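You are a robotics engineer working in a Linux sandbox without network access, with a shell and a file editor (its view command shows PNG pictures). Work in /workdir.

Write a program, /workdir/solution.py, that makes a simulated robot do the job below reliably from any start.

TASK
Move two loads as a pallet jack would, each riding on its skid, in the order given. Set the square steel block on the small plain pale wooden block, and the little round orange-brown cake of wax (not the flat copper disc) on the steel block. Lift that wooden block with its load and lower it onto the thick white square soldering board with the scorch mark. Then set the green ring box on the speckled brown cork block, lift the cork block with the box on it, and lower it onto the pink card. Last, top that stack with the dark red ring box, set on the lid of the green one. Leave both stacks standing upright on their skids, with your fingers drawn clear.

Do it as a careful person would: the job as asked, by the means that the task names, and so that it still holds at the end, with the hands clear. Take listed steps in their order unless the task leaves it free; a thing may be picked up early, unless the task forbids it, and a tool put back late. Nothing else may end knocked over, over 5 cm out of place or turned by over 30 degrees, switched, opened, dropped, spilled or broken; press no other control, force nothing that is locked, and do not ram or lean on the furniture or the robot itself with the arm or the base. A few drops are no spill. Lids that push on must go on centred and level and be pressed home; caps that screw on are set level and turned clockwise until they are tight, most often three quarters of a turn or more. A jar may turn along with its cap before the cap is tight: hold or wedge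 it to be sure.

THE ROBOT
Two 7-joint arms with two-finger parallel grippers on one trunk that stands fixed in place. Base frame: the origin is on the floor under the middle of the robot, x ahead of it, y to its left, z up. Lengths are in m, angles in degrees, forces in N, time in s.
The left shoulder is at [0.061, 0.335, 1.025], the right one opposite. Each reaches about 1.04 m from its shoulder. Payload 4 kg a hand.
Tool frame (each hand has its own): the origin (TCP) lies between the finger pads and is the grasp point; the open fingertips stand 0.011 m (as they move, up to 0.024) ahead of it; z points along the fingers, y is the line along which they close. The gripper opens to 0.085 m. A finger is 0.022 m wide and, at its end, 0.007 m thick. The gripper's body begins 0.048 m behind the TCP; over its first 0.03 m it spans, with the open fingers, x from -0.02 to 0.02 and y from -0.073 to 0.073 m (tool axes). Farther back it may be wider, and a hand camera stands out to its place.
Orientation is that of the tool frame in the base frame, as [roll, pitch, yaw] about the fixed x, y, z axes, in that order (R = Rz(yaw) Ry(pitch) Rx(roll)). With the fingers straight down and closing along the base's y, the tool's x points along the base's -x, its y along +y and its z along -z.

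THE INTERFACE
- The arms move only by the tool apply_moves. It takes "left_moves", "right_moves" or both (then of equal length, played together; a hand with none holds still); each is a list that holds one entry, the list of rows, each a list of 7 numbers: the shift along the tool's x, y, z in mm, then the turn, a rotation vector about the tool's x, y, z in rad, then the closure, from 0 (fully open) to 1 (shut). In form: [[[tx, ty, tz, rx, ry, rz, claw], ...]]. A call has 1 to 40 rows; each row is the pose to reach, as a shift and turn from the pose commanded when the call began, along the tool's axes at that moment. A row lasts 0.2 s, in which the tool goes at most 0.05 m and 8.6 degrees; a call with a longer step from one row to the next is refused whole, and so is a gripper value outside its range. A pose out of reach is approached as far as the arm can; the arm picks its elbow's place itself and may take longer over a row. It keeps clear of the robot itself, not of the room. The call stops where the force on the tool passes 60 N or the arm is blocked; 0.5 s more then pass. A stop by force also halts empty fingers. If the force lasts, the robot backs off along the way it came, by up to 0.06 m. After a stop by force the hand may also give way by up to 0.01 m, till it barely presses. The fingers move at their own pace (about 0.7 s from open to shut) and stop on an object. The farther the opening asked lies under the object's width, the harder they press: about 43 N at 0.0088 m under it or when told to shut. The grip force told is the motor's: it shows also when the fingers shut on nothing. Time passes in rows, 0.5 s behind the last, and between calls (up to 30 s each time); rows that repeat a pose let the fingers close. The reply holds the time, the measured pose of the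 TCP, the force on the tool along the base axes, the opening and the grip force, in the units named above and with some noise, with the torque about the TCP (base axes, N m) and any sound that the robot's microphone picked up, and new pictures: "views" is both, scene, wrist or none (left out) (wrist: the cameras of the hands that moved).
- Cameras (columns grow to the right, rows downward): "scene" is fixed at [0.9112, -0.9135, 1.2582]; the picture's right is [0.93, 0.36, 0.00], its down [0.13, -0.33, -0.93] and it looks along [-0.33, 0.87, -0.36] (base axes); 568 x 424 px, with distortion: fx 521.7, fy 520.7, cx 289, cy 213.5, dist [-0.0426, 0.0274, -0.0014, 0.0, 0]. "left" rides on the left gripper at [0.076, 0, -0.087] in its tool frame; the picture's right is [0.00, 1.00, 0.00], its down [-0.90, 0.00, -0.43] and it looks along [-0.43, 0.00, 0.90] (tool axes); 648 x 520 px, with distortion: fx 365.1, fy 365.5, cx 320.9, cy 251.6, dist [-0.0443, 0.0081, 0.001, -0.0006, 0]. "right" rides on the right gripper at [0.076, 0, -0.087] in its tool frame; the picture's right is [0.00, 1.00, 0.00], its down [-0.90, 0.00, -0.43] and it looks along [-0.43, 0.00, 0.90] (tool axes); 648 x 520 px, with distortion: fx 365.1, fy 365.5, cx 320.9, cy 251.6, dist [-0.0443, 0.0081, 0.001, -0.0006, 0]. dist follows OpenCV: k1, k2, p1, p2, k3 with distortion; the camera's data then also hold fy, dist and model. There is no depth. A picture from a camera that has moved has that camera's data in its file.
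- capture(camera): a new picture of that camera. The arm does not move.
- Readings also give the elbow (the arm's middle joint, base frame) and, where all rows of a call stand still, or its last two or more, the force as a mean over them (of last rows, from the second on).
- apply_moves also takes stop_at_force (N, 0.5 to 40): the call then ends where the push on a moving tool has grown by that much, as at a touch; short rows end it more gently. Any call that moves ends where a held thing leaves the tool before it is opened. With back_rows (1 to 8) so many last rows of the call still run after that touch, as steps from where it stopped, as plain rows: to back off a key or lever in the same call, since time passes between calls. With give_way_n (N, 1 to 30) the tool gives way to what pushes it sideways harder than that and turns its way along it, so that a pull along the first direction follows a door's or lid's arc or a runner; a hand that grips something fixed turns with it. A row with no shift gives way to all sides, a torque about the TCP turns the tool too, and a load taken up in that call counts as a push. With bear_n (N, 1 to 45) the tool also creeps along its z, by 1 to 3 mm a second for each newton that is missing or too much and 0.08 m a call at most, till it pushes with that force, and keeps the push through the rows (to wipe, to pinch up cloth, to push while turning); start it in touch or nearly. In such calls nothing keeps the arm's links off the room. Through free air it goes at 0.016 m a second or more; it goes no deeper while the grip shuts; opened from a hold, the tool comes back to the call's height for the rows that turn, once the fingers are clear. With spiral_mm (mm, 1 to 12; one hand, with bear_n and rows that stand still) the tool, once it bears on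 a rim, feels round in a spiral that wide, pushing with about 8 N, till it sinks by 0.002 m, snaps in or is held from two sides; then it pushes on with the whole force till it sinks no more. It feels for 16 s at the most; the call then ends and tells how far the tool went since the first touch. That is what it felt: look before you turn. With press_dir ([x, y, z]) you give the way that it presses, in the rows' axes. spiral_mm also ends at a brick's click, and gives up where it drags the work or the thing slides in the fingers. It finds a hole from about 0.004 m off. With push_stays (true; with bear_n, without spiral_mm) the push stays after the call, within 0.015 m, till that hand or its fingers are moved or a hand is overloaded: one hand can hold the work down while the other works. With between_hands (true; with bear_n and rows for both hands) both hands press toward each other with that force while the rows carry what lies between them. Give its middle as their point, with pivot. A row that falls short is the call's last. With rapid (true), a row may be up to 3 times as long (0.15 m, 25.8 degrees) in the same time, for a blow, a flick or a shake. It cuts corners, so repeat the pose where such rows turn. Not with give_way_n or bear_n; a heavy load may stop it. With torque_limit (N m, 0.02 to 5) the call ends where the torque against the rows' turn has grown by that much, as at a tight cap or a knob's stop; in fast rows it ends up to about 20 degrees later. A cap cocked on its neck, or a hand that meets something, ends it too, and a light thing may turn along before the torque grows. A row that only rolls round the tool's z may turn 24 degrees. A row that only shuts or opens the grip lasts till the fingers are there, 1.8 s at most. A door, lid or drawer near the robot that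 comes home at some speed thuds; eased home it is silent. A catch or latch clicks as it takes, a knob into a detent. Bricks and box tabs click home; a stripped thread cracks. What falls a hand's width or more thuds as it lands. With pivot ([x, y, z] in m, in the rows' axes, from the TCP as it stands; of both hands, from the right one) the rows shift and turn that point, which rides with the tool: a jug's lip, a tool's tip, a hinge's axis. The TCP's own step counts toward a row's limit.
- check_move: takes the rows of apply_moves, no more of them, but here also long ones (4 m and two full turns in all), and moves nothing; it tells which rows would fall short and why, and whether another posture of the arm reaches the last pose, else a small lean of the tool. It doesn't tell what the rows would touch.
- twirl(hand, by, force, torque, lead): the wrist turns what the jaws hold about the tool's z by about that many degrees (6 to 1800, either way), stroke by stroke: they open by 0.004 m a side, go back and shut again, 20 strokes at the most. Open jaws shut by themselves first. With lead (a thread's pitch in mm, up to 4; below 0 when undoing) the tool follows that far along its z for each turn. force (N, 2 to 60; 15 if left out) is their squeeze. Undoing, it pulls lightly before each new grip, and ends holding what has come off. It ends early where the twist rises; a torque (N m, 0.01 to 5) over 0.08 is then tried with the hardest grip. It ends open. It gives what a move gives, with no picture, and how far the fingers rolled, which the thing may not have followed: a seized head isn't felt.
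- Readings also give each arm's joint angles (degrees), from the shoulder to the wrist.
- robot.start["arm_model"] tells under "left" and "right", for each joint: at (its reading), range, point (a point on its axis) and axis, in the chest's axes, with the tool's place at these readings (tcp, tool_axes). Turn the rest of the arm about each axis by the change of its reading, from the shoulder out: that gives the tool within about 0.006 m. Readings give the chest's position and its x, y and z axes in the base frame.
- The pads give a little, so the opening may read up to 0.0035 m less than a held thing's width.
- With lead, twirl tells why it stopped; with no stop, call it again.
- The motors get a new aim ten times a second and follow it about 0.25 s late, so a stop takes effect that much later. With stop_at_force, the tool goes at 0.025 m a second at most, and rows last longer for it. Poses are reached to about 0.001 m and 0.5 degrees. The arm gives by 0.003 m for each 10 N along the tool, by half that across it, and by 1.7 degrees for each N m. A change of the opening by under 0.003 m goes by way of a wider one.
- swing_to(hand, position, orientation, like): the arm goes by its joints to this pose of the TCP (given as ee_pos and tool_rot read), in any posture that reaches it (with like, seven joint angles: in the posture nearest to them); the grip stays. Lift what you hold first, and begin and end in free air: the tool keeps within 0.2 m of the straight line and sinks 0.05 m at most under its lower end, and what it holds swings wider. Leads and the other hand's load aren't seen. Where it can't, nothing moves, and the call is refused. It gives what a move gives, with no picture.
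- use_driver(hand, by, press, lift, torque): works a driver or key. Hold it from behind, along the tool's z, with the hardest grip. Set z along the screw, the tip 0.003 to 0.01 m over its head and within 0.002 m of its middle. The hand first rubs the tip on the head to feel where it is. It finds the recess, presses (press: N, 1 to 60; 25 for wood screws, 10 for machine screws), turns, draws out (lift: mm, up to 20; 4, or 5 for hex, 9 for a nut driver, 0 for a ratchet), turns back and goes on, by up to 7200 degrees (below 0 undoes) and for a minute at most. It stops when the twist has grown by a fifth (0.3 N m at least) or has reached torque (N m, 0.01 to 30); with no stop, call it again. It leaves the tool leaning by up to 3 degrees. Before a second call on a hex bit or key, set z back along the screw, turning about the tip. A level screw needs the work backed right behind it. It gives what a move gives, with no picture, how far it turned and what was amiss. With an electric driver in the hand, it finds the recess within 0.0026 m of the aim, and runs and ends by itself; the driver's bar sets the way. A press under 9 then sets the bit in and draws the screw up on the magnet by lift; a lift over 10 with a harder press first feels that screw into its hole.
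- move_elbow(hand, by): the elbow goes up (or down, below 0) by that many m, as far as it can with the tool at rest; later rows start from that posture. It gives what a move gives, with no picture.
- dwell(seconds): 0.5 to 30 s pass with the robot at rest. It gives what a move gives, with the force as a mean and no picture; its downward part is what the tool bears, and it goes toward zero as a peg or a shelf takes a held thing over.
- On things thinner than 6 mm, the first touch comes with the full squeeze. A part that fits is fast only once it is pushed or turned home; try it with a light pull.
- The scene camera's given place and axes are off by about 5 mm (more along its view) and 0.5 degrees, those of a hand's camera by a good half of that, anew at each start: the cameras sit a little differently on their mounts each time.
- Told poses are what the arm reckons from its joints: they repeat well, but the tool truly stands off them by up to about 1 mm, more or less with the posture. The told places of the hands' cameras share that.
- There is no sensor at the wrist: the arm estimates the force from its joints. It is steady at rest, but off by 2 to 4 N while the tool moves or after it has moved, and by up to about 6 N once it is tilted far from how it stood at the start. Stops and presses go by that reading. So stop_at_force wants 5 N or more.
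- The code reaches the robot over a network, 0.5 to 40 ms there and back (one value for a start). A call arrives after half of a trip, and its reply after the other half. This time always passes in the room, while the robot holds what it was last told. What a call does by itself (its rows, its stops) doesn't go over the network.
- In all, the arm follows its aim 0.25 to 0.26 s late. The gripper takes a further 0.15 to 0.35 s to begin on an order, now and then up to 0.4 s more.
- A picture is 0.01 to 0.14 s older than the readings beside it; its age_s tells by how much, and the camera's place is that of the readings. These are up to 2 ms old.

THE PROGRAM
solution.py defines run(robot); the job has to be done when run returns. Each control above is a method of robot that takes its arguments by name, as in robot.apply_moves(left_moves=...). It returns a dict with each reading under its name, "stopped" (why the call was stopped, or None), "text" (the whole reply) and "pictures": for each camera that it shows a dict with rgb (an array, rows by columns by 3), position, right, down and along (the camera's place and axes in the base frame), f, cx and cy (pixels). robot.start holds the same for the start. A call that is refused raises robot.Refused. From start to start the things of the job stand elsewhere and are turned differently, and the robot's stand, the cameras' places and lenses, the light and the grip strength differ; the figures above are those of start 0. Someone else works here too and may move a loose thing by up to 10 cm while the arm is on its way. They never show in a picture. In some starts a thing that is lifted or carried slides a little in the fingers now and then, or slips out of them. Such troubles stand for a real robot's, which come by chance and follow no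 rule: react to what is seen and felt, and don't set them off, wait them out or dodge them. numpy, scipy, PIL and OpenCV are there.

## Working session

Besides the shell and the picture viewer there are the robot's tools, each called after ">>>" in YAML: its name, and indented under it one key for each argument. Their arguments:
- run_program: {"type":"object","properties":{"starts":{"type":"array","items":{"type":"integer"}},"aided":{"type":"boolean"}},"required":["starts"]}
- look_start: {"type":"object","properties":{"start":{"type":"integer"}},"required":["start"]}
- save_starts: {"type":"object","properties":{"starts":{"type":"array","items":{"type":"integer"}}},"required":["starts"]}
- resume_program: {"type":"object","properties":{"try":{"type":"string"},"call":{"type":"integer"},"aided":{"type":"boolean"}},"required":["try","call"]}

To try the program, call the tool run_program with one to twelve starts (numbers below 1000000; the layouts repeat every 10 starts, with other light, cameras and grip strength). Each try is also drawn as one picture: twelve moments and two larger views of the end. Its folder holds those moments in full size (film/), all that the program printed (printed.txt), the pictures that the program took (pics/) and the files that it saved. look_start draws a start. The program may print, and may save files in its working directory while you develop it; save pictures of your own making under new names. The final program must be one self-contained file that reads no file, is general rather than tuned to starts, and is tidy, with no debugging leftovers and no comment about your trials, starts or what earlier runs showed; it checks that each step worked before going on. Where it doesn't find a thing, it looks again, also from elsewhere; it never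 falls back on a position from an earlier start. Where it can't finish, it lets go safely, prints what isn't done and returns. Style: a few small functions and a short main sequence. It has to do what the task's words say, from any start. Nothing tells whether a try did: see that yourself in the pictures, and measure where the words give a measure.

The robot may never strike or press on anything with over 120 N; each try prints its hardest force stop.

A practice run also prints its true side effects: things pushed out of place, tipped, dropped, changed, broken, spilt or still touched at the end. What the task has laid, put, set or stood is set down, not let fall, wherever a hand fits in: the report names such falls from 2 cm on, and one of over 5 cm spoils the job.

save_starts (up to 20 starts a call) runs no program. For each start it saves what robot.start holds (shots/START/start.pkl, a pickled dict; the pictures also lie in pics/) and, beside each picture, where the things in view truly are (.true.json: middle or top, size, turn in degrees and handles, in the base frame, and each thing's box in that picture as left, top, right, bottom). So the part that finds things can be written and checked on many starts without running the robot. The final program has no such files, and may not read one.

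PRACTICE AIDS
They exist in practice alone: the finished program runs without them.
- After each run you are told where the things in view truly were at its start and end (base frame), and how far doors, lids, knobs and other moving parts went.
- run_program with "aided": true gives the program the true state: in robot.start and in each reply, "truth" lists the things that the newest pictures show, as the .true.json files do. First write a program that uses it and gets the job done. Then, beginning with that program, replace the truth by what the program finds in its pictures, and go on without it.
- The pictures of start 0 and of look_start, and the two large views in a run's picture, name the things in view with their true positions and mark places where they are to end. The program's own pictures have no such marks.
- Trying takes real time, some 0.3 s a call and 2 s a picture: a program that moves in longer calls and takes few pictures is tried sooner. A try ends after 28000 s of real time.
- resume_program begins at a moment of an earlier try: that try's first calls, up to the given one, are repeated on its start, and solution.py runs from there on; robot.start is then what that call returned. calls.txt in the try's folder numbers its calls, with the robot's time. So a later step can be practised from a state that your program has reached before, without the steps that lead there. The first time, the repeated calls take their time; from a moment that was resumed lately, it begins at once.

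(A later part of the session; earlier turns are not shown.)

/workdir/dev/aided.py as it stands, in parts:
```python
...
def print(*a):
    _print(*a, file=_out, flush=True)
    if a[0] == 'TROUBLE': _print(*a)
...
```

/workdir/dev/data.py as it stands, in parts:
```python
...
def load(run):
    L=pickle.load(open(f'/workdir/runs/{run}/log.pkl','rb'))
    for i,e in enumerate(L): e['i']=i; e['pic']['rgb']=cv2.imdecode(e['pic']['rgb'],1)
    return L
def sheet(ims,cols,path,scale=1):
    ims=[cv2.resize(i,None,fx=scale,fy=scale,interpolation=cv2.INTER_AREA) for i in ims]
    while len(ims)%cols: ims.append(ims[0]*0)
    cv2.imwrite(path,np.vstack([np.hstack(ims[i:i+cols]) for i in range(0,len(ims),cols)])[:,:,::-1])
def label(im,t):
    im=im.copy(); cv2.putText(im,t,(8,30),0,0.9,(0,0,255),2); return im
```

```bash
cd /workdir && ls . dev runs | head -80 && cat dev/aided.py
```

```text
.:
dev
pics
runs
shots
solution.py
start0

dev:
a.png
aided.py
b.png
cal.py
cal2.py
cal3.py
cal4.py
camtrue.pkl
col.py
data.py
ev.py
ev2.py
g0.png
g1.png
g2.png
g3.png
g4.png
grip.py
off.pkl
ov.py
percept.py
show.py

runs:
002_start5
003_start3
004_start13
005_start0
006_start1
006_start2
006_start3
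006_start4
006_start5
006_start6
006_start7
006_start8
006_start9
import pickle
from dataclasses import dataclass
import cv2
import numpy as np
from scipy.spatial.transform import Rotation

BENCH = 0.853
OPEN = 0.0853
SHOULDER = {"left": np.array([0.061, 0.335, 1.025]), "right": np.array([0.061, -0.335, 1.025])}
SIDE = {"left": 1, "right": -1}
SIZE = {"board": (0.17, 0.15, 0.011), "card": (0.127, 0.076, 0.002), "wood": (0.1, 0.07, 0.016),
        "cork": (0.11, 0.062, 0.03), "steel": (0.064, 0.064, 0.019), "wax": (0.02, 0.02, 0.014),
        "green": (0.05, 0.05, 0.036), "red": (0.05, 0.05, 0.036)}
GRIP = {"steel": (0.005, 0.012), "wax": (0.004, 0.002), "wood": (0.003, 0.012), "green": (0.008, 0.006),
        "cork": (0.015, 0.012), "red": (0.008, 0.006)}
STEPS = [("steel", "wood"), ("wax", "steel"), ("wood", "board"), ("green", "cork"), ("cork", "card"), ("red", "green")]
LOG = []
_out = open('debug.txt', 'w')
_print = print
def print(*a):
    _print(*a, file=_out, flush=True)
    if a[0] == 'TROUBLE': _print(*a)
TRUE = {}

def note_truth(r):
    out = {}
    T = r.get('truth') or []
    names = {'steel bench block': 'steel', 'wooden block': 'wood', 'beeswax cake': 'wax', 'sanding block': 'cork', 'index card': 'card'}
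    for t in T:
        n = names.get(t['name'])
        if t['name'] == 'soldering board':
            if 'top' in t: out.setdefault('board', np.array([*t['top'][:2], 0.857, -94, 0]))
            else: out['board'] = np.array([*t['centre'][:2], 0.857, t['yaw'] + 90, 0])
            if 'top' in t and out['board'][3] == -94: out['board'][3] = -4
            continue
        if t['name'] == 'ring box':
            lids = [(np.linalg.norm(np.subtract(l['centre'], t['centre']) - [0, 0, .02]), l['name'].split()[0]) for l in T if 'ring box lid' in l['name']]
            if lids and min(lids)[0] < 0.03: n = min(lids)[1]
        if n and 'centre' in t:
            out[n] = np.array([*t['centre'][:2], t['centre'][2] - t['size'][2] / 2, t['yaw'], t['tilt']])
    TRUE.update(out)
    return out

def wrap(a, period=360):
    return (a + period / 2) % period - period / 2

def turn(heading, tilt=0):
    return Rotation.from_euler("xyz", [180, -tilt, heading], degrees=True)

def spin(yaw):
    return Rotation.from_euler("z", yaw, degrees=True)

def tip(width):
    return np.sqrt(0.0575 ** 2 - (width / 2 - 0.0057) ** 2) - 0.033

class Trouble(Exception):
    pass

class Arm:
    def __init__(self, robot, side):
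        self.robot, self.side, self.claw = robot, side, 0.0
        self.read(robot.start)
        j7 = robot.start[side + "_joint angles"][6]
        self.heading = -SIDE[side] * np.sign(j7) * abs(self.heading)

    def read(self, r):
        self.reply = r
        self.pos = np.array(r[self.side + "_ee_pos"])
        rpy = r[self.side + "_tool_rot"]
        self.rot = Rotation.from_euler("xyz", rpy, degrees=True)
        old = getattr(self, 'heading', 0)
        self.heading, self.tilt = old + wrap(rpy[2] - old), -rpy[1]
        self.width = r[self.side + "_gripper_width"]

    def row(self, pos, heading, tilt):
        inv = self.rot.inv()
        return [*(1000 * inv.apply(pos - self.pos)), *(inv * turn(heading, tilt)).as_rotvec(), self.claw]

    def go(self, pos, heading, tilt, step=0.045, tag=None, **options):
        a, b = np.r_[self.pos, self.heading, self.tilt], np.r_[pos, heading, tilt]
        need = max(np.linalg.norm((b - a)[:3]) / step, np.linalg.norm((b - a)[3:]) / min(8, 200 * step + 1))
        n = int(np.ceil(need * np.pi / 2)) + 1
        if n > 39:
            m = (a + b) / 2
            self.go(m[:3], *m[3:], step, **options)
            return self.go(pos, heading, tilt, step, tag, **options)
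        path = a + np.outer(0.5 - 0.5 * np.cos(np.pi * np.r_[1:n + 1, n] / n), b - a)
        r = self.robot.apply_moves(**{self.side + "_moves": [[self.row(p[:3], *p[3:]) for p in path]]}, views='wrist' if tag else 'none', **options)
        self.heading = heading
        self.read(r)
        s = self.side
        print(' ', r['clock'], s, tag, 'err', np.round(1000 * (self.pos - pos), 1), round(self.heading - heading, 1), round(self.tilt - tilt, 1), 'F', r[s + '_contact_force'], 'w', self.width, r[s + '_grasp_force'], r['stopped'] or '', [l for l in r['text'].split('\n') if 'sound' in l or 'short' in l or 'heard' in l])
        if tag:
            old = {k: v.copy() for k, v in TRUE.items()}
            t = note_truth(r)
            for k in t:
                if k in old and np.linalg.norm(old[k][:3] - t[k][:3]) > 0.0025: print('      moved', k, old[k], t[k])
            pic = dict(r['pictures'][s]); pic['rgb'] = cv2.imencode('.png', pic['rgb'])[1]
            LOG.append(dict(tag=tag, side=s, pic=pic, truth=t, all=dict(TRUE), raw=r.get('truth'), pos=self.pos, rpy=r[s + '_tool_rot'], width=self.width))
        return r['stopped']

    def grip(self, width):
        self.claw = float(np.clip(1 - width / OPEN, 0, 1))
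        r = self.robot.apply_moves(**{self.side + "_moves": [[[0] * 6 + [self.claw]]]})
        self.read(r)
        print('  grip', width, self.width, r[self.side + '_grasp_force'], r[self.side + '_contact_force'], r['stopped'])

    def reaches(self, poses):
        rows, a = [], np.r_[self.pos, self.heading, self.tilt]
        for b in poses:
            rows += [self.row(p[:3], *p[3:]) for p in np.linspace(a, b, 4)[1:]]
            a = b
        text = self.robot.check_move(**{self.side + "_moves": [rows]})["text"]
        if "short" in text: print('   ', text)
        return "short" not in text

def hand_points(width):
    half, end = width / 2, tip(width)
    boxes = [((-0.011, 0.011), (half, half + 0.013), (end - 0.036, end)),
             ((-0.014, 0.014), (half, half + 0.03), (end - 0.05, end - 0.04)),
             ((-0.02, 0.02), (0.0, 0.073), (-0.085, -0.055)),
             ((-0.056, 0.098), (0.0, 0.016), (-0.12, -0.08))]
    pts = np.vstack([np.stack(np.meshgrid(*[np.linspace(a, b, 2 + int((b - a) / 0.012)) for a, b in box]), -1).reshape(-1, 3) for box in boxes])
    return np.vstack([pts, pts * [1, -1, 1]])

def crowding(points, things):
    cost = 0
    for n, p in things.items():
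        q = spin(-p[3]).apply(points - p[:3] - [0, 0, SIZE[n][2] / 2])
        d = np.linalg.norm(np.maximum(np.abs(q) - np.array(SIZE[n]) / 2, 0), axis=1).min()
        cost += 6 * np.clip(1 - d / 0.015, 0, 1) ** 2 if n != 'card' else 0
    return cost

def grip_pose(name, at, heading, tilt):
    end, t = tip(SIZE[name][1]), np.radians(tilt)
    back = spin(heading).apply([(end - 0.011) * np.sin(t), 0, 0])
    up = GRIP[name][0] + end * np.cos(t) + 0.011 * np.sin(t)
    return np.r_[at[:3] - back + [0, 0, up], heading, tilt]

def strain(side, pose):
    wrist = pose[:3] - 0.31 * turn(*pose[3:]).apply([0, 0, 1]) - SHOULDER[side]
    twist = abs(pose[3] - np.degrees(np.arctan2(wrist[1], wrist[0])))
    reach = np.linalg.norm(wrist + [0, 0, 0.06])
    if reach > 0.725 or twist > 150: return np.inf
    return (max(reach - 0.62, 0) / 0.1) ** 2 * 2 + (max(0.38 - reach, 0) / 0.1) ** 2 + (twist / 120) ** 2

def headings(name, yaw):
    period = {"wax": 15, "wood": 180, "cork": 180}.get(name, 90)
    return wrap(yaw + np.arange(0, 360, period))

def gap(name):
    return min(OPEN, SIZE[name][1] + 0.024)

def riders(name, W):
    out = []
    for n, p in W.items():
        if n != name and name in W and p[2] > W[name][2] + 0.005 and np.linalg.norm(p[:2] - W[name][:2]) < 0.03: out.append(n)
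    return out

def options(side, name, at, tilt, others):
    out = []
    pts = hand_points(gap(name))
    for h in headings(name, at[3]):
        g = grip_pose(name, at, h, tilt)
        c = strain(side, g)
        if np.isfinite(c):
            out.append((c + crowding(turn(h, tilt).apply(pts) + g[:3], others), g))
    return out

def seat(base, W):
    return W[base][:4] + [0, 0, SIZE[base][2], 0]

def plan(arms, name, base, W):
    others = {n: p for n, p in W.items() if n != name and n not in riders(name, W)}
    plans = []
    for side in arms:
        for tilt in range(0, 56, 5):
            for c1, a in options(side, name, W[name], tilt, others):
                for c2, b in options(side, name, seat(base, W), tilt, {n: p for n, p in others.items() if n != base}):
                    plans.append((c1 + c2 + (tilt / 35) ** 2 + (abs(a[3] - b[3]) / 150) ** 2, side, a, b))
    for c, side, a, b in sorted(plans, key=lambda p: p[0])[:12]:
        up = np.array([0, 0, 0.1, 0, 0])
        if arms[side].reaches([a + up, a, a + up / 2, b + up / 2, b, b + up]):
            print('plan', name, base, side, round(c, 2), a.round(3), b.round(3))
            return arms[side], a, b
    raise Trouble('no plan')

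def park(arm):
    if arm.pos[2] < 1.0: arm.go([*arm.pos[:2], 1.02], arm.heading, arm.tilt)
    arm.go([0.47, SIDE[arm.side] * 0.45, 1.16], 0, 25)

def survey(arms):
    for arm in arms.values():
        arm.claw = 0
        for x, y in [(0.49, 0.14), (0.66, 0.14), (0.66, 0.42), (0.49, 0.42)]:
            arm.go([x, SIDE[arm.side] * y, 1.14], 0, 25, tag='survey')

def transfer(arms, name, base):
    W = TRUE
    for other in arms.values():
        if other.pos[2] < 1.12: park(other)
    arm, a, b = plan(arms, name, base, W)
    h, t = a[3:]
    arm.claw = 0
    arm.go(a[:3] + [0, 0, 0.13], h, t, tag='high ' + name)
    g = grip_pose(name, W[name], h, t)
    if np.linalg.norm(g[:3] - a[:3]) > 0.01: raise Trouble('moved')
    arm.claw = 1 - gap(name) / OPEN
    load = max([SIZE[name][2]] + [W[n][2] + SIZE[n][2] - W[name][2] for n in riders(name, W)])
    arm.go(g[:3] + [0, 0, load + 0.01], h, t, tag='hover ' + name)
    g = grip_pose(name, W[name], h, t)
    if np.linalg.norm(g[:3] - a[:3]) > 0.01: raise Trouble('moved')
    arm.go(g[:3], h, t, 0.008, tag='around ' + name, stop_at_force=10)
    arm.grip(SIZE[name][1] - GRIP[name][1])
    if abs(arm.width - SIZE[name][1]) > 0.006: raise Trouble('grip')
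    lift = max(0.05, b[2] - g[2] + 0.025)
    if arm.go(g[:3] + [0, 0, lift], h, t, 0.015, tag='lifted ' + name): raise Trouble('lost')
    print('    inhand', np.round(1000 * (grip_pose(name, W[name], h, t)[:3] - arm.pos), 1), W[name][3:])
    if arm.go([*b[:2], g[2] + lift], *b[3:], 0.025, tag='over ' + base): raise Trouble('lost')
    for _ in range(3):
        off = grip_pose(name, W[name], *b[3:])[:3] - arm.pos
        print('    inhand', np.round(1000 * off, 1), W[name][3:])
        hh = b[3] + (wrap(W[base][3] - b[3], 90) if name != 'wax' else 0)
        b2 = grip_pose(name, seat(base, W), hh, t)
        far = np.linalg.norm(b2[:2] - b[:2]) > 0.01
        b = b2
        if not far: break
        if arm.go([*b[:2], g[2] + lift], *b[3:], 0.025, tag='over ' + base): raise Trouble('lost')
    if arm.go(b[:3] - off + [0, 0, 0.008], *b[3:], 0.015, tag='low ' + base): raise Trouble('lost')
    arm.go(b[:3] - off - [0, 0, 0.002], *b[3:], 0.0015, stop_at_force=7)
    arm.grip(gap(name))
    arm.go(arm.pos + [0, 0, load + 0.01], *b[3:], 0.02, tag='left ' + name)
    arm.claw = 0
    arm.go(b[:3] + [0, 0, 0.13], *b[3:], tag='check ' + name)
    print('    result', name, W[name], W[base])

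def rests_on(name, base):
    d = TRUE[name][:3] - seat(base, TRUE)[:3]
    return np.linalg.norm(d[:2]) < 0.012 and abs(d[2]) < 0.005

def run(robot):
    try:
        note_truth(robot.start)
        arms = {s: Arm(robot, s) for s in SIDE}
        for arm in arms.values(): park(arm)
        survey(arms)
        for _ in range(12):
            todo = [s for s in STEPS if not rests_on(*s)]
            if not todo: break
            try:
                transfer(arms, *todo[0])
            except Trouble as e:
                print('TROUBLE', e)
                for arm in arms.values():
                    if arm.pos[2] < 1.0:
                        arm.grip(OPEN)
                        arm.go([*arm.pos[:2], 1.05], arm.heading, arm.tilt, tag='after')
                        print({k: v.tolist() for k, v in TRUE.items()})
        for arm in arms.values(): park(arm)
    finally:
        pickle.dump(LOG, open('log.pkl', 'wb'))
```

```bash
cd /workdir && cat dev/percept.py && cat dev/data.py dev/ev.py dev/ev2.py
```

```text
import cv2
import numpy as np
from scipy.spatial.transform import Rotation

BENCH = 0.853
SIZE = {"board": (0.17, 0.15, 0.011), "card": (0.127, 0.076, 0.002), "wood": (0.1, 0.07, 0.016),
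        "cork": (0.11, 0.062, 0.03), "steel": (0.064, 0.064, 0.019), "wax": (0.02, 0.02, 0.014),
        "green": (0.05, 0.05, 0.036), "red": (0.05, 0.05, 0.036)}
SYMMETRY = {"board": 180, "card": 180, "wood": 180, "cork": 180, "steel": 90, "wax": 0, "green": 90, "red": 90}
# hue, saturation, value, grain
LOOKS = {"board": ((-90, 270), (0, 0.33), (0.5, 1), (0, 1)), "card": ((-65, 3), (0.1, 0.48), (0.45, 1), (0, 1)),
         "wood": ((33, 65), (0.18, 0.56), (0.45, 1), (0, 0.015)), "cork": ((20, 45), (0.25, 0.7), (0.3, 1), (0.014, 1)),
         "steel": ((-90, 270), (0, 0.25), (0, 1), (0, 1)), "wax": ((32, 58), (0.4, 0.8), (0.25, 1), (0, 1)),
         "green": ((105, 200), (0.15, 0.7), (0.05, 0.75), (0, 1)), "red": ((-35, 10), (0.36, 0.72), (0.08, 0.68), (0, 1))}

def tip(width):
    return np.sqrt(0.0575 ** 2 - (width / 2 - 0.0057) ** 2) - 0.033

def hand_parts(width):
    y, z = width / 2, tip(width)
    prisms = [((-0.011, 0.011), [(y, z), (y + 0.01, z), (y + 0.014, z - 0.04), (y, z - 0.04)]),
              ((-0.014, 0.014), [(y, z - 0.04), (y + 0.03, z - 0.042), (0.073, -0.09), (0.02, -0.09)]),
              ((-0.019, 0.019), [(y - 0.002, z - 0.041), (y + 0.014, z - 0.041), (0.04, -0.09), (0.006, -0.07)]),
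              ((-0.015, 0.015), [(0, -0.056), (0.03, -0.056), (0.04, -0.1), (0, -0.1)])]
    return [np.array([(x, s * a, b) for x in xs for a, b in quad]) for xs, quad in prisms for s in (1, -1)]

def outline(name, n=16):
    length, width, _ = SIZE[name]
    if name == "wax":
        a = np.arange(4 * n) * np.pi / (2 * n)
        normal = np.c_[np.cos(a), np.sin(a), 0 * a]
        return normal * length / 2, normal
    normal = np.repeat([[1., 0, 0], [0, 1, 0], [-1, 0, 0], [0, -1, 0]], n, axis=0)
    along = np.tile(np.linspace(-0.9, 0.9, n), 4)[:, None] * np.cross([0, 0, 1], normal)
    return (normal + along) * [length / 2, width / 2, 0], normal

def placed(points, poses):
    poses = np.asarray(poses, float)
    a = np.radians(poses[..., 3:4])
    x, y, z = points.T
    return np.stack([x * np.cos(a) - y * np.sin(a), x * np.sin(a) + y * np.cos(a), z + 0 * a], -1) + poses[..., None, :3]

def solid(name, pose):
    rim = outline(name)[0]
    return placed(np.vstack([rim, rim + [0, 0, SIZE[name][2]]]), pose)

class View:
    def __init__(self, pic, pos, rot, width, offset=np.zeros(3)):
        K = np.array([[pic["f"], 0, pic["cx"]], [0, pic["fy"], pic["cy"]], [0, 0, 1]])
        self.rgb = cv2.undistort(pic["rgb"], K, np.array(pic["dist"], float))
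        scale = np.clip((pic["position"][2] - BENCH - 0.02) / RANGE, 0.4, 1)
        self.rgb = cv2.resize(self.rgb, None, fx=scale, fy=scale, interpolation=cv2.INTER_AREA)
        K = np.array([[scale, 0, scale / 2 - 0.5], [0, scale, scale / 2 - 0.5], [0, 0, 1]]) @ K
        self.matrix = K @ np.array([pic["right"], pic["down"], pic["along"]])
        self.eye = pic["position"] + rot.apply(offset)
        self.pos, self.rot, self.width = pos, rot, width
        self.hand = [rot.apply(p) + pos for p in hand_parts(width)]
        rgb = self.rgb.astype(np.float32)
        log = cv2.GaussianBlur(np.log(rgb + 40), None, 1.2)
        gx, gy = cv2.Sobel(log, -1, 1, 0, scale=1 / 8), cv2.Sobel(log, -1, 0, 1, scale=1 / 8)
        xx, yy, xy = (gx * gx).sum(2), (gy * gy).sum(2), (gx * gy).sum(2)
        peak = cv2.dilate(xx + yy, np.ones((5, 5))) + 4 * np.median(xx + yy) + FLOOR ** 2
        self.edges = np.dstack([xx - yy, 2 * xy]) / peak[..., None]
        hue, sat, val = cv2.split(cv2.cvtColor(cv2.GaussianBlur(rgb, None, 1.5) / 255, cv2.COLOR_RGB2HSV))
        grain = cv2.blur(np.abs(log[..., 1] - cv2.GaussianBlur(log[..., 1], None, 4)), (9, 9))
        self.looks = np.dstack([(hue + 90) % 360 - 90, sat * val / np.maximum(val, 0.25), val, grain])

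    def project(self, points):
        q = (points - self.eye) @ self.matrix.T
        return q[..., :2] / np.maximum(q[..., 2:], 0.005)

    def clear(self, solids=()):
        mask = np.ones(self.rgb.shape[:2], np.float32)
        for corners in [*self.hand, *solids]:
            cv2.fillConvexPoly(mask, cv2.convexHull(self.project(corners).astype(np.int32)), 0)
        return cv2.erode(mask, np.ones((7, 7)), borderValue=0)

    def like(self, name):
        low, high = np.array(LOOKS[name], float).T
        return cv2.inRange(self.looks, low, high).astype(np.float32) / 255

    def sample(self, image, points):
        uv = self.project(points).astype(np.float32)
        return cv2.remap(image, uv[..., 0], uv[..., 1], cv2.INTER_LINEAR)

    def along_edges(self, points, tangents, edges=None):
        d = self.project(points + 0.001 * tangents) - self.project(points)
        a = 2 * np.arctan2(d[..., 1], d[..., 0])
        e = self.sample(self.edges if edges is None else edges, points)
        return -e[..., 0] * np.cos(a) - e[..., 1] * np.sin(a)
FLOOR=0.008
RANGE=0.3
PRIOR=0.003
ROUND={'cork':0.004,'green':0.003,'red':0.003,'wood':0.002}

def climb(score, start, span, rounds=4, n=5):
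    best, span = np.array(start, float), np.array(span, float)
    grid = np.stack(np.meshgrid(*[np.linspace(-1, 1, n) if s else [0] for s in span]), -1).reshape(-1, len(span))
    grid = grid[np.argsort(np.abs(grid).sum(1))]
    for _ in range(rounds):
        tries = best + grid * span
        best, span = tries[score(tries).argmax()], span / 2
    return best

def mount_offset(views):
    ends = np.array([((-7, 0, -1.3), (7, 0, -1.3)), ((-10.6, 0, -6), (-10.6, 0, -30)), ((11, 1.4, -6), (11, 1.4, -34)),
                     ((11, 6.6, -6), (11, 6.6, -34)), ((11, 1, -4.2), (11, 6, -4.2)), ((11, 2, -38.6), (11, 6, -38.6))])
    ends = ends / 1000 + [0, views[0].width / 2, tip(views[0].width)]
    a, b = np.vstack([ends, ends * [1, -1, 1]]).transpose(1, 0, 2)
    points, tangents = np.linspace(a, b, 8).reshape(-1, 3), np.tile(b - a, (8, 1))
    def score(offsets):
        return sum(v.along_edges((points - offsets[:, None]) @ v.rot.as_matrix().T + v.pos, v.rot.apply(tangents)).mean(1) for v in views)
    return climb(score, climb(score, np.zeros(3), [0.009] * 3, 1, 23), [0.001] * 3)

class Fit:
    def __init__(self, name, views, solids=()):
        self.name = name
        self.layers = [(v, v.clear(solids), v.like(name)) for v in views]

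    def sides(self, poses):
        rim, normal = outline(self.name)
        foot = placed(rim, poses)
        out = placed(rim + normal, poses) - foot
        tangent = np.cross([0, 0, 1], out)
        total = weight = 0
        for view, clear, _ in self.layers:
            facing = 0.5 * ((out * (view.eye - foot)).sum(-1) > 0.01)
            r = ROUND.get(self.name, 0)
            for points, w in ((foot + [0, 0, SIZE[self.name][2] - r], 1 - facing), (foot + [0, 0, r], facing)):
                w = w * view.sample(clear, points)
                total, weight = total + w * view.along_edges(points, tangent), weight + w
        return total.reshape(len(poses), 4, -1).mean(2), weight.reshape(len(poses), 4, -1).mean(2)

    def edge_score(self, poses):
        total, weight = self.sides(poses)
        return total.sum(1) / (weight.sum(1) + 0.5)

    def colour(self, pose):
        face = placed(np.vstack([outline(self.name)[0] * s for s in (0.3, 0.55, 0.75, 0.85)]) + [0, 0, SIZE[self.name][2]], pose[None])
        good = sum(v.sample(clear * like, face).sum() for v, clear, like in self.layers)
        return (good + 2) / (2 + sum(v.sample(clear, face).sum() for v, clear, _ in self.layers))

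    def refine(self, pose, reach=0.004, rise=0):
        twist = min(8, 70 * reach / SIZE[self.name][0]) * bool(SYMMETRY[self.name])
        start = pose
        def score(poses):
            return self.edge_score(poses) - PRIOR * (((poses - start) / [0.001, 0.001, 0.005, 1.5]) ** 2).sum(1)
        pose = climb(score, pose, [reach, reach, 0, twist], 1, 9)
        pose = climb(score, pose, [0.002, 0.002, rise, twist / 2], 4, 5)
        total, weight = (a[0] for a in self.sides(pose[None]))
        side = total / (weight + 0.05)
        seen = weight > 0.12
        quality = (side[seen].mean() + side[seen].min()) / 2 if seen.any() else 0
        return pose, quality, self.colour(pose), seen.sum()

    def search(self, low, high, level, count=6, cell=0.0025):
        x, y = np.meshgrid(np.arange(low[0], high[0], cell), np.arange(low[1], high[1], cell))
        grid = np.dstack([x, y, 0 * x + level + SIZE[self.name][2]])
        maps = np.zeros(x.shape + (4,), np.float32)
        for view, clear, like in self.layers:
            blur = 0.7 * cell * 365 / (view.eye[2] - grid[0, 0, 2])
            soft = cv2.GaussianBlur(view.edges, None, blur) * (1 + blur / 2)
            layers = [view.along_edges(grid, np.array(t), soft) for t in ([1, 0, 0], [1, 1, 0])]
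            maps += np.dstack([*layers, view.sample(like, grid), 0 * x + 1]) * view.sample(clear, grid)[..., None]
        maps /= maps[..., 3:] + 0.3
        rim, normal = outline(self.name, 24)
        half = int(np.abs(rim).max() * 1.5 / cell) + 1
        yaws = np.arange(0, SYMMETRY[self.name] or 1, 5)
        scores = []
        for yaw in yaws:
            at = placed(rim, [0, 0, 0, yaw])[:, :2] / cell + half
            a = 2 * (np.arctan2(normal[:, 1], normal[:, 0]) + np.radians(yaw))
            kernel = np.zeros((2 * half + 1, 2 * half + 1, 3), np.float32)
            cells = np.round(at).astype(int)
            inner = cv2.fillConvexPoly(np.zeros(kernel.shape[:2], np.float32), np.round(0.85 * (at - half) + half).astype(np.int32), 1)
            kernel[..., 2] = 0.6 * inner / inner.sum()
            np.add.at(kernel, (cells[:, 1], cells[:, 0]), np.c_[-np.cos(a), -np.sin(a), 0 * a] / len(a))
            scores.append(sum(cv2.filter2D(maps[..., k], -1, kernel[..., k], borderType=cv2.BORDER_CONSTANT) for k in range(3)))
        best, which = np.max(scores, 0), np.argmax(scores, 0)
        peaks = np.argwhere(best >= cv2.dilate(best, np.ones((9, 9))))
        peaks = sorted(map(tuple, peaks), key=lambda p: -best[p])[:count]
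        return [np.array([x[p], y[p], level, yaws[which[p]]]) for p in peaks]
import pickle,glob,cv2,numpy as np
def load(run):
    L=pickle.load(open(f'/workdir/runs/{run}/log.pkl','rb'))
    for i,e in enumerate(L): e['i']=i; e['pic']['rgb']=cv2.imdecode(e['pic']['rgb'],1)
    return L
def sheet(ims,cols,path,scale=1):
    ims=[cv2.resize(i,None,fx=scale,fy=scale,interpolation=cv2.INTER_AREA) for i in ims]
    while len(ims)%cols: ims.append(ims[0]*0)
    cv2.imwrite(path,np.vstack([np.hstack(ims[i:i+cols]) for i in range(0,len(ims),cols)])[:,:,::-1])
def label(im,t):
    im=im.copy(); cv2.putText(im,t,(8,30),0,0.9,(0,0,255),2); return im
from data import *
from percept import *
import time,sys
np.set_printoptions(suppress=True,precision=2,linewidth=200)
def mkview(e,off=np.zeros(3)): return View(e['pic'],e['pos'],Rotation.from_euler('xyz',e['rpy'],degrees=True),e['width'],off)
def err(n,p,t):
    s=SYMMETRY[n]
    return np.r_[(p[:3]-t[:3])*1000,((p[3]-t[3]+s/2)%s-s/2) if s else 0]
RUNS=['005_start0']+['006_start%d'%s for s in range(1,10)]
def offsets(L): return {s:mount_offset([mkview(L[i]) for i in idx]) for s,idx in (('left',range(4)),('right',range(4,8)))}
if __name__=='__main__':
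  R={n:[] for n in SIZE}; OFF={}
  for run in RUNS:
    L=load(run); t=time.time(); off=OFF[run]=offsets(L)
    vs=[mkview(e,off[e['side']]) for e in L[:8]]
    for n in SIZE:
        f=Fit(n,vs); T=L[7]['all'][n]
        c=[f.refine(p) for p in f.search((0.42,-0.68),(0.98,0.65),BENCH+(0.004 if n=='board' else 0))]
        good=[i for i,r in enumerate(c) if np.linalg.norm(r[0][:2]-T[:2])<0.004]
        bad=[r for r in c if np.linalg.norm(r[0][:2]-T[:2])>=0.004]
        b=max(bad,key=lambda r:r[1]*min(1,r[2]/0.7))
        g=c[good[0]] if good else f.refine(T[:4])
        R[n].append(np.r_[good[0] if good else -1,err(n,g[0],T),g[1:],b[1:],b[0][:2]])
    print(run,round(time.time()-t,1),end='; ',flush=True)
  pickle.dump(OFF,open('off.pkl','wb'))
  for n,r in R.items():
    r=np.array(r);print('\n',n,'rank',r[:,0],'\n err',np.abs(r[:,[1,2,4]]).max(0),'q',r[:,5],'col',r[:,6].min(),'\n false q',r[:,8],'col',r[:,9])
from ev import *
import collections
OFF=pickle.load(open('off.pkl','rb'))
STEPS = dict([("steel", "wood"), ("wax", "steel"), ("wood", "board"), ("green", "cork"), ("cork", "card"), ("red", "green")])
BASE={b:a for a,b in STEPS.items()}
rng=np.random.default_rng(0)
R=collections.defaultdict(list)
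for run in RUNS:
    L=load(run)
    for e in L[8:]:
        stage,*n=e['tag'].split()
        if stage in('survey','after','low'): continue
        n=n[0]; W={k:v[:4] for k,v in e['all'].items()}
        v=mkview(e,OFF[run][e['side']])
        names=[n]+([STEPS[n]] if stage=='check' else [])+([BASE[n]] if stage=='over' else [])
        for m in names:
            T=W[m]
            solids=[solid(k,p) for k,p in W.items() if k!=m and p[2]+SIZE[k][2]>T[2]+SIZE[m][2]+0.003]
            f=Fit(m,[v],solids)
            p,q,c,s=f.refine(T+np.r_[rng.uniform(-.003,.003,2),0,rng.uniform(-2,2)],0.005)
            neg=[]
            for _ in range(4):
                a=rng.uniform(0,6.28); d=rng.uniform(0.02,0.07)
                r=f.refine(T+[d*np.cos(a),d*np.sin(a),0,0],0.005)
                neg.append(r[1]*(r[2]>0.5)*(r[3]>=2))
            ee=err(m,p,T); h=np.radians(e['rpy'][2])
            R[stage,n,m].append([ee[0]*np.cos(h)+ee[1]*np.sin(h),-ee[0]*np.sin(h)+ee[1]*np.cos(h),ee[3],q,c,s,max(neg)])
for k,r in R.items():
    r=np.array(r)
    print('%-22s'%' '.join(k),'err',np.abs(r[:,:3]).max(0).round(1),'bias %.1f'%r[:,0].mean(),'q',np.percentile(r[:,3],[0,50]),'col %.2f'%r[:,4].min(),'sides %d'%r[:,5].min(),'neg %.2f'%r[:,6].max())
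```

```bash
cd /workdir/dev && timeout 560 python ev.py; ls ../runs/006_start1 ../runs/006_start1/*/ | head -50
```

```text
005_start0 16.1; 006_start1 16.2; 006_start2 14.3; 006_start3 14.3; 006_start4 13.5; 006_start5 13.4; 006_start6 13.9; 006_start7 13.8; 006_start8 14.1; 006_start9 14.0; 
 board rank [0. 0. 0. 0. 0. 0. 0. 0. 0. 0.] 
 err [1.75 3.5  0.28] q [0.71 0.62 0.53 0.45 0.51 0.7  0.61 0.65 0.72 0.53] col 0.9358406066894531 
 false q [0.15 0.19 0.23 0.14 0.14 0.19 0.2  0.19 0.16 0.15] col [0.55 1.   1.   0.99 0.54 1.   0.86 1.   1.   0.79]

 card rank [0. 0. 0. 0. 0. 0. 0. 0. 0. 0.] 
 err [2.88 3.63 1.35] q [0.63 0.56 0.76 0.66 0.63 0.72 0.58 0.69 0.7  0.6 ] col 0.9882715344429016 
 false q [0.28 0.07 0.07 0.14 0.09 0.14 0.07 0.08 0.18 0.07] col [0.73 0.66 0.59 0.79 0.6  0.61 0.59 0.6  0.53 0.6 ]

 wood rank [0. 0. 0. 0. 0. 0. 0. 0. 0. 0.] 
 err [2.5  1.62 0.86] q [0.51 0.52 0.68 0.49 0.5  0.64 0.52 0.58 0.53 0.53] col 0.7195333242416382 
 false q [0.09 0.15 0.08 0.13 0.12 0.21 0.14 0.1  0.12 0.1 ] col [0.94 0.96 0.97 0.64 0.92 0.8  0.95 0.93 0.94 0.97]

 cork rank [0. 0. 0. 0. 0. 0. 0. 0. 0. 0.] 
 err [3.63 2.87 1.2 ] q [0.42 0.39 0.43 0.31 0.3  0.41 0.31 0.31 0.41 0.25] col 0.9668437242507935 
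 false q [0.24 0.19 0.14 0.15 0.08 0.12 0.12 0.1  0.11 0.07] col [0.24 0.32 0.35 0.26 0.6  0.91 0.96 0.31 0.79 0.94]

 steel rank [0. 0. 0. 0. 0. 0. 0. 0. 0. 0.] 
 err [3.37 2.12 0.77] q [0.64 0.55 0.62 0.67 0.56 0.61 0.62 0.61 0.43 0.67] col 1.0 
 false q [0.16 0.15 0.15 0.15 0.12 0.15 0.18 0.18 0.14 0.22] col [1.   1.   1.   0.99 1.   1.   1.   1.   1.   1.  ]

 wax rank [0. 0. 0. 0. 0. 0. 0. 0. 0. 0.] 
 err [2.25 2.25 0.  ] q [0.43 0.37 0.46 0.52 0.47 0.48 0.42 0.38 0.31 0.32] col 0.942916750907898 
 false q [0.11 0.13 0.1  0.13 0.08 0.14 0.09 0.08 0.12 0.1 ] col [0.92 1.   1.   1.   1.   1.   0.96 1.   1.   0.94]

 green rank [0. 0. 0. 0. 0. 0. 0. 0. 0. 0.] 
 err [2.13 2.25 0.82] q [0.47 0.58 0.62 0.51 0.47 0.49 0.55 0.52 0.55 0.45] col 0.9817672371864319 
 false q [0.53 0.59 0.59 0.57 0.15 0.62 0.18 0.45 0.6  0.15] col [0.   0.   0.   0.   0.01 0.   0.07 0.   0.   0.01]

 red rank [0. 0. 0. 0. 0. 0. 0. 0. 0. 0.] 
 err [2.25 2.75 0.7 ] q [0.53 0.59 0.59 0.57 0.47 0.62 0.52 0.45 0.6  0.58] col 0.9717653393745422 
 false q [0.16 0.16 0.13 0.06 0.15 0.18 0.01 0.52 0.13 0.15] col [0.01 0.01 0.06 0.21 0.01 0.01 0.14 0.   0.01 0.01]
../runs/006_start1:
calls.txt
debug.txt
film
film.png
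log.pkl
pics
printed.txt
solution.py

../runs/006_start1/film/:
00_0s.png
01_22s.png
02_32s.png
03_51s.png
04_70s.png
05_81s.png
06_100s.png
07_115s.png
08_142s.png
09_171s.png
10_191s.png
11_224s.png

../runs/006_start1/pics/:
000_left.json
000_left.png
000_right.json
000_right.png
000_scene.json
000_scene.png
005_left.json
005_left.png
006_left.json
006_left.png
008_left.json
008_left.png
009_left.json
009_left.png
011_right.json
011_right.png
012_right.json
012_right.png
014_right.json
014_right.png
015_right.json
015_right.png
018_left.json
018_left.png
019_left.json
```

View /workdir/start0/pics/000_scene.png

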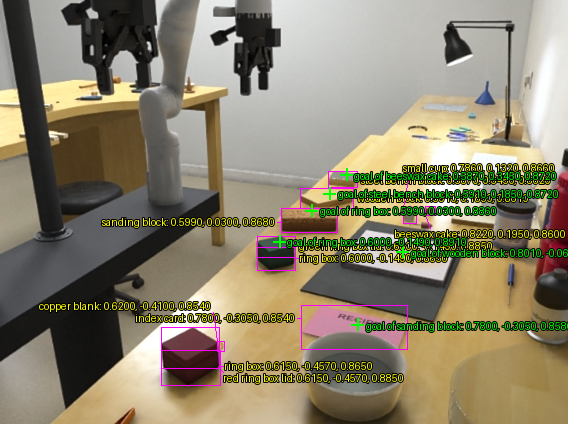

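```bash
cd /workdir/dev && python -c "
from data import *
L=load('006_start2')
print(len(L),[e['tag'] for e in L])
sheet([label(e['pic']['rgb'],e['tag']) for e in L[:8]],4,'a.png',0.7)
sheet([label(e['pic']['rgb'],e['tag']) for e in L[8:]],8,'b.png',0.38)
"; head -60 ../runs/006_start2/debug.txt
```

```text
56 ['survey', 'survey', 'survey', 'survey', 'survey', 'survey', 'survey', 'survey', 'high steel', 'hover steel', 'around steel', 'lifted steel', 'over wood', 'low wood', 'left steel', 'check steel', 'high wax', 'hover wax', 'around wax', 'lifted wax', 'over steel', 'low steel', 'left wax', 'check wax', 'high wood', 'hover wood', 'around wood', 'lifted wood', 'over board', 'low board', 'left wood', 'check wood', 'high green', 'hover green', 'around green', 'lifted green', 'over cork', 'low cork', 'left green', 'check green', 'high cork', 'hover cork', 'around cork', 'lifted cork', 'over card', 'low card', 'left cork', 'check cork', 'high red', 'hover red', 'around red', 'lifted red', 'over green', 'low green', 'left red', 'check red']
  8.2 left None err [-0.2 -0.6 -0.2] -0.1 0.1 F [-0.4, 1.4, 0.6] w 0.0851 0.0  []
  16.3 right None err [0.1 0.3 0.1] -0.2 0.0 F [-1.1, 0.5, -0.2] w 0.0851 0.1  []
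  19.4 left survey err [-0.3  0.5  0.7] 0.3 -0.1 F [2.1, 1.2, 0.9] w 0.0851 0.0  []
  21.6 left survey err [0.2 0.  0.3] 0.0 0.1 F [0.0, 0.4, 0.1] w 0.0851 0.0  []
  24.6 left survey err [ 1.3 -0.1  0.4] 0.0 0.1 F [0.5, 0.0, 0.2] w 0.0851 0.0  []
  26.7 left survey err [-0.4  0.4  0.9] -0.3 -0.1 F [0.3, 1.2, 0.2] w 0.0851 0.0  []
  29.9 right survey err [-1.2  0.  -0.2] 0.2 0.0 F [-1.8, -0.8, -0.4] w 0.0851 0.1  []
  32.0 right survey err [ 0.5 -0.3 -0.6] 0.2 -0.1 F [-2.0, -0.2, -2.4] w 0.0851 0.1  []
  35.0 right survey err [-1.4  0.4  0.8] -0.3 0.1 F [-2.8, 0.9, -1.3] w 0.0851 0.2  []
  37.2 right survey err [-0.7 -0.3 -0.2] 0.0 0.0 F [0.1, -1.4, 0.1] w 0.0851 0.0  []
plan steel wood left 0.03 [0.505 0.395 0.876 3.    0.   ] [  0.604   0.352   0.892 -13.      0.   ]
  39.2 left high steel err [ 0.   0.  -0.5] 0.1 -0.3 F [1.0, -0.3, -0.8] w 0.0851 0.1  []
  41.0 left hover steel err [-0.2 -0.6  0.1] 0.1 0.2 F [-0.1, -3.0, 0.5] w 0.0851 0.0  []
  43.2 left around steel err [ 0.2 -0.1  0.3] 0.1 -0.0 F [-0.1, -1.2, 0.9] w 0.0851 0.0  []
  grip 0.052000000000000005 0.0643 23.5 [0.0, -1.2, 1.0] None
  46.7 left lifted steel err [-0.2  0.4 -0. ] 0.0 -0.1 F [1.0, -1.2, -3.8] w 0.0643 24.4  []
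      moved steel [  0.505    0.395    0.8525 -87.       0.    ] [  0.505    0.396    0.9025 -86.       0.    ]
    inhand [0.2 0.6 0. ] [-86.   0.]
  49.1 left over wood err [ 0.5 -0.2  0.2] 0.5 0.2 F [1.5, -1.3, -4.6] w 0.0643 23.1  []
      moved steel [  0.505    0.396    0.9025 -86.       0.    ] [   0.604     0.352     0.9025 -102.        0.    ]
    inhand [-0.5  0.2 -0.2] [-102.    0.]
  50.7 left low wood err [-0.2  0.4 -0.2] -0.5 -0.3 F [-0.5, -2.1, -5.0] w 0.0643 24.0  []
      moved steel [   0.604     0.352     0.9025 -102.        0.    ] [   0.604     0.352     0.8775 -103.        0.    ]
  53.8 left None err [0.5 0.  1.8] 0.0 0.1 F [-1.5, -1.7, -1.0] w 0.0643 23.9  []
  grip 0.0853 0.0851 0.0 [-0.4, -1.4, 0.2] None
  56.9 left left steel err [-0.6  0.1 -1.9] 0.0 0.1 F [0.7, -0.9, 0.9] w 0.0851 0.1  []
      moved steel [   0.604     0.352     0.8775 -103.        0.    ] [   0.605     0.352     0.8685 -102.        0.    ]
  58.7 left check steel err [ 0.2 -0.8  0.6] 0.0 0.1 F [0.0, -1.9, 0.9] w 0.0851 0.0  []
    result steel [   0.605     0.352     0.8685 -102.        0.    ] [   0.604    0.352    0.853 -103.       0.   ]
  61.2 left None err [-0.3  0.  -0.5] 0.2 -0.1 F [0.9, -0.1, 1.4] w 0.0851 0.0  []
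plan wax steel left 0.01 [ 0.498  0.246  0.881 -7.     0.   ] [0.605 0.352 0.916 3.    0.   ]
  65.3 left high wax err [ 0.2 -0.3  0.1] 0.2 0.3 F [1.4, -0.9, 1.7] w 0.0851 0.0  []
  67.1 left hover wax err [-0.9 -0.4 -0.8] -0.3 -0.2 F [0.1, -0.6, 1.3] w 0.044 0.1  []
  69.1 left around wax err [ 0.1 -0.1  0.6] 0.2 -0.3 F [-0.9, -1.3, 0.1] w 0.044 0.1  []
  grip 0.018000000000000002 0.0195 6.7 [-0.7, -1.0, 0.6] None
  73.0 left lifted wax err [0.2 0.6 0.4] -0.3 -0.1 F [1.2, -0.7, 0.0] w 0.0195 5.9  []
      moved wax [  0.498   0.246   0.853 128.      0.   ] [  0.498   0.247   0.912 127.      0.   ]
    inhand [-0.2  0.4 -0.9] [127.   0.]
  75.9 left over steel err [-0.1  0.2 -0.4] 0.0 0.2 F [-0.3, -2.5, 1.7] w 0.0195 6.7  []
      moved wax [  0.498   0.247   0.912 127.      0.   ] [  0.604   0.352   0.912 138.      0.   ]
    inhand [-0.9 -0.2 -0.1] [138.   0.]
  77.3 left low steel err [-0.2  0.4 -0.1] 0.0 0.2 F [1.0, -0.1, 1.9] w 0.0195 6.5  []
      moved wax [  0.604   0.352   0.912 138.      0.   ] [  0.605   0.353   0.895 138.      0.   ]
  80.5 left None err [-0.2  0.1  2.7] 0.0 -0.1 F [0.4, -0.3, 5.3] w 0.0195 7.2  []
  grip 0.044 0.044 0.1 [0.9, -1.1, 1.1] None
  82.9 left left wax err [0.  0.4 0.2] 0.0 -0.1 F [0.7, -2.7, 0.0] w 0.044 0.1  []
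      moved wax [  0.605   0.353   0.895 138.      0.   ] [  0.605   0.352   0.888 138.      0.   ]
  84.7 left check wax err [-0.6 -1.2  0.4] 0.1 0.1 F [-0.8, 0.0, 0.9] w 0.0851 0.0  []
    result wax [  0.605   0.352   0.888 138.      0.   ] [   0.605     0.352     0.8685 -102.        0.    ]
  87.2 left None err [-0.3  1.2 -0.7] 0.5 -0.1 F [2.0, 0.8, 0.9] w 0.0851 0.1  []
plan wood board left 2.0 [ 0.603  0.349  0.876 77.    30.   ] [ 7.48e-01 -1.50e-02  8.91e-01 -4.00e+00  3.00e+01]
  91.8 left high wood err [ 0.6  0.2 -0.1] 0.0 0.2 F [1.1, -0.6, 1.5] w 0.0851 0.0  []
  93.3 left hover wood err [-0.4 -0.2 -0.5] 0.0 0.2 F [-0.3, -1.3, 1.1] w 0.0851 0.2  []
  97.0 left around wood err [-0.2 -0.1  0.1] -0.2 -0.1 F [1.3, -1.8, 2.2] w 0.0851 0.0  []
  grip 0.05800000000000001 0.0701 24.1 [2.3, -1.7, 2.9] None
  100.3 left lifted wood err [-0.3  0.2 -0.7] -0.1 -0.3 F [0.1, -0.9, -5.0] w 0.0701 23.9  []
      moved steel [   0.605     0.352     0.8685 -102.        0.    ] [   0.604     0.353     0.9175 -102.        0.    ]
      moved wood [   0.604    0.352    0.853 -103.       0.   ] [   0.604    0.352    0.902 -103.       0.   ]
      moved wax [  0.605   0.352   0.888 138.      0.   ] [  0.604   0.353   0.937 138.      0.   ]
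    inhand [ 0.3 -0.2 -0.3] [-103.    0.]
```

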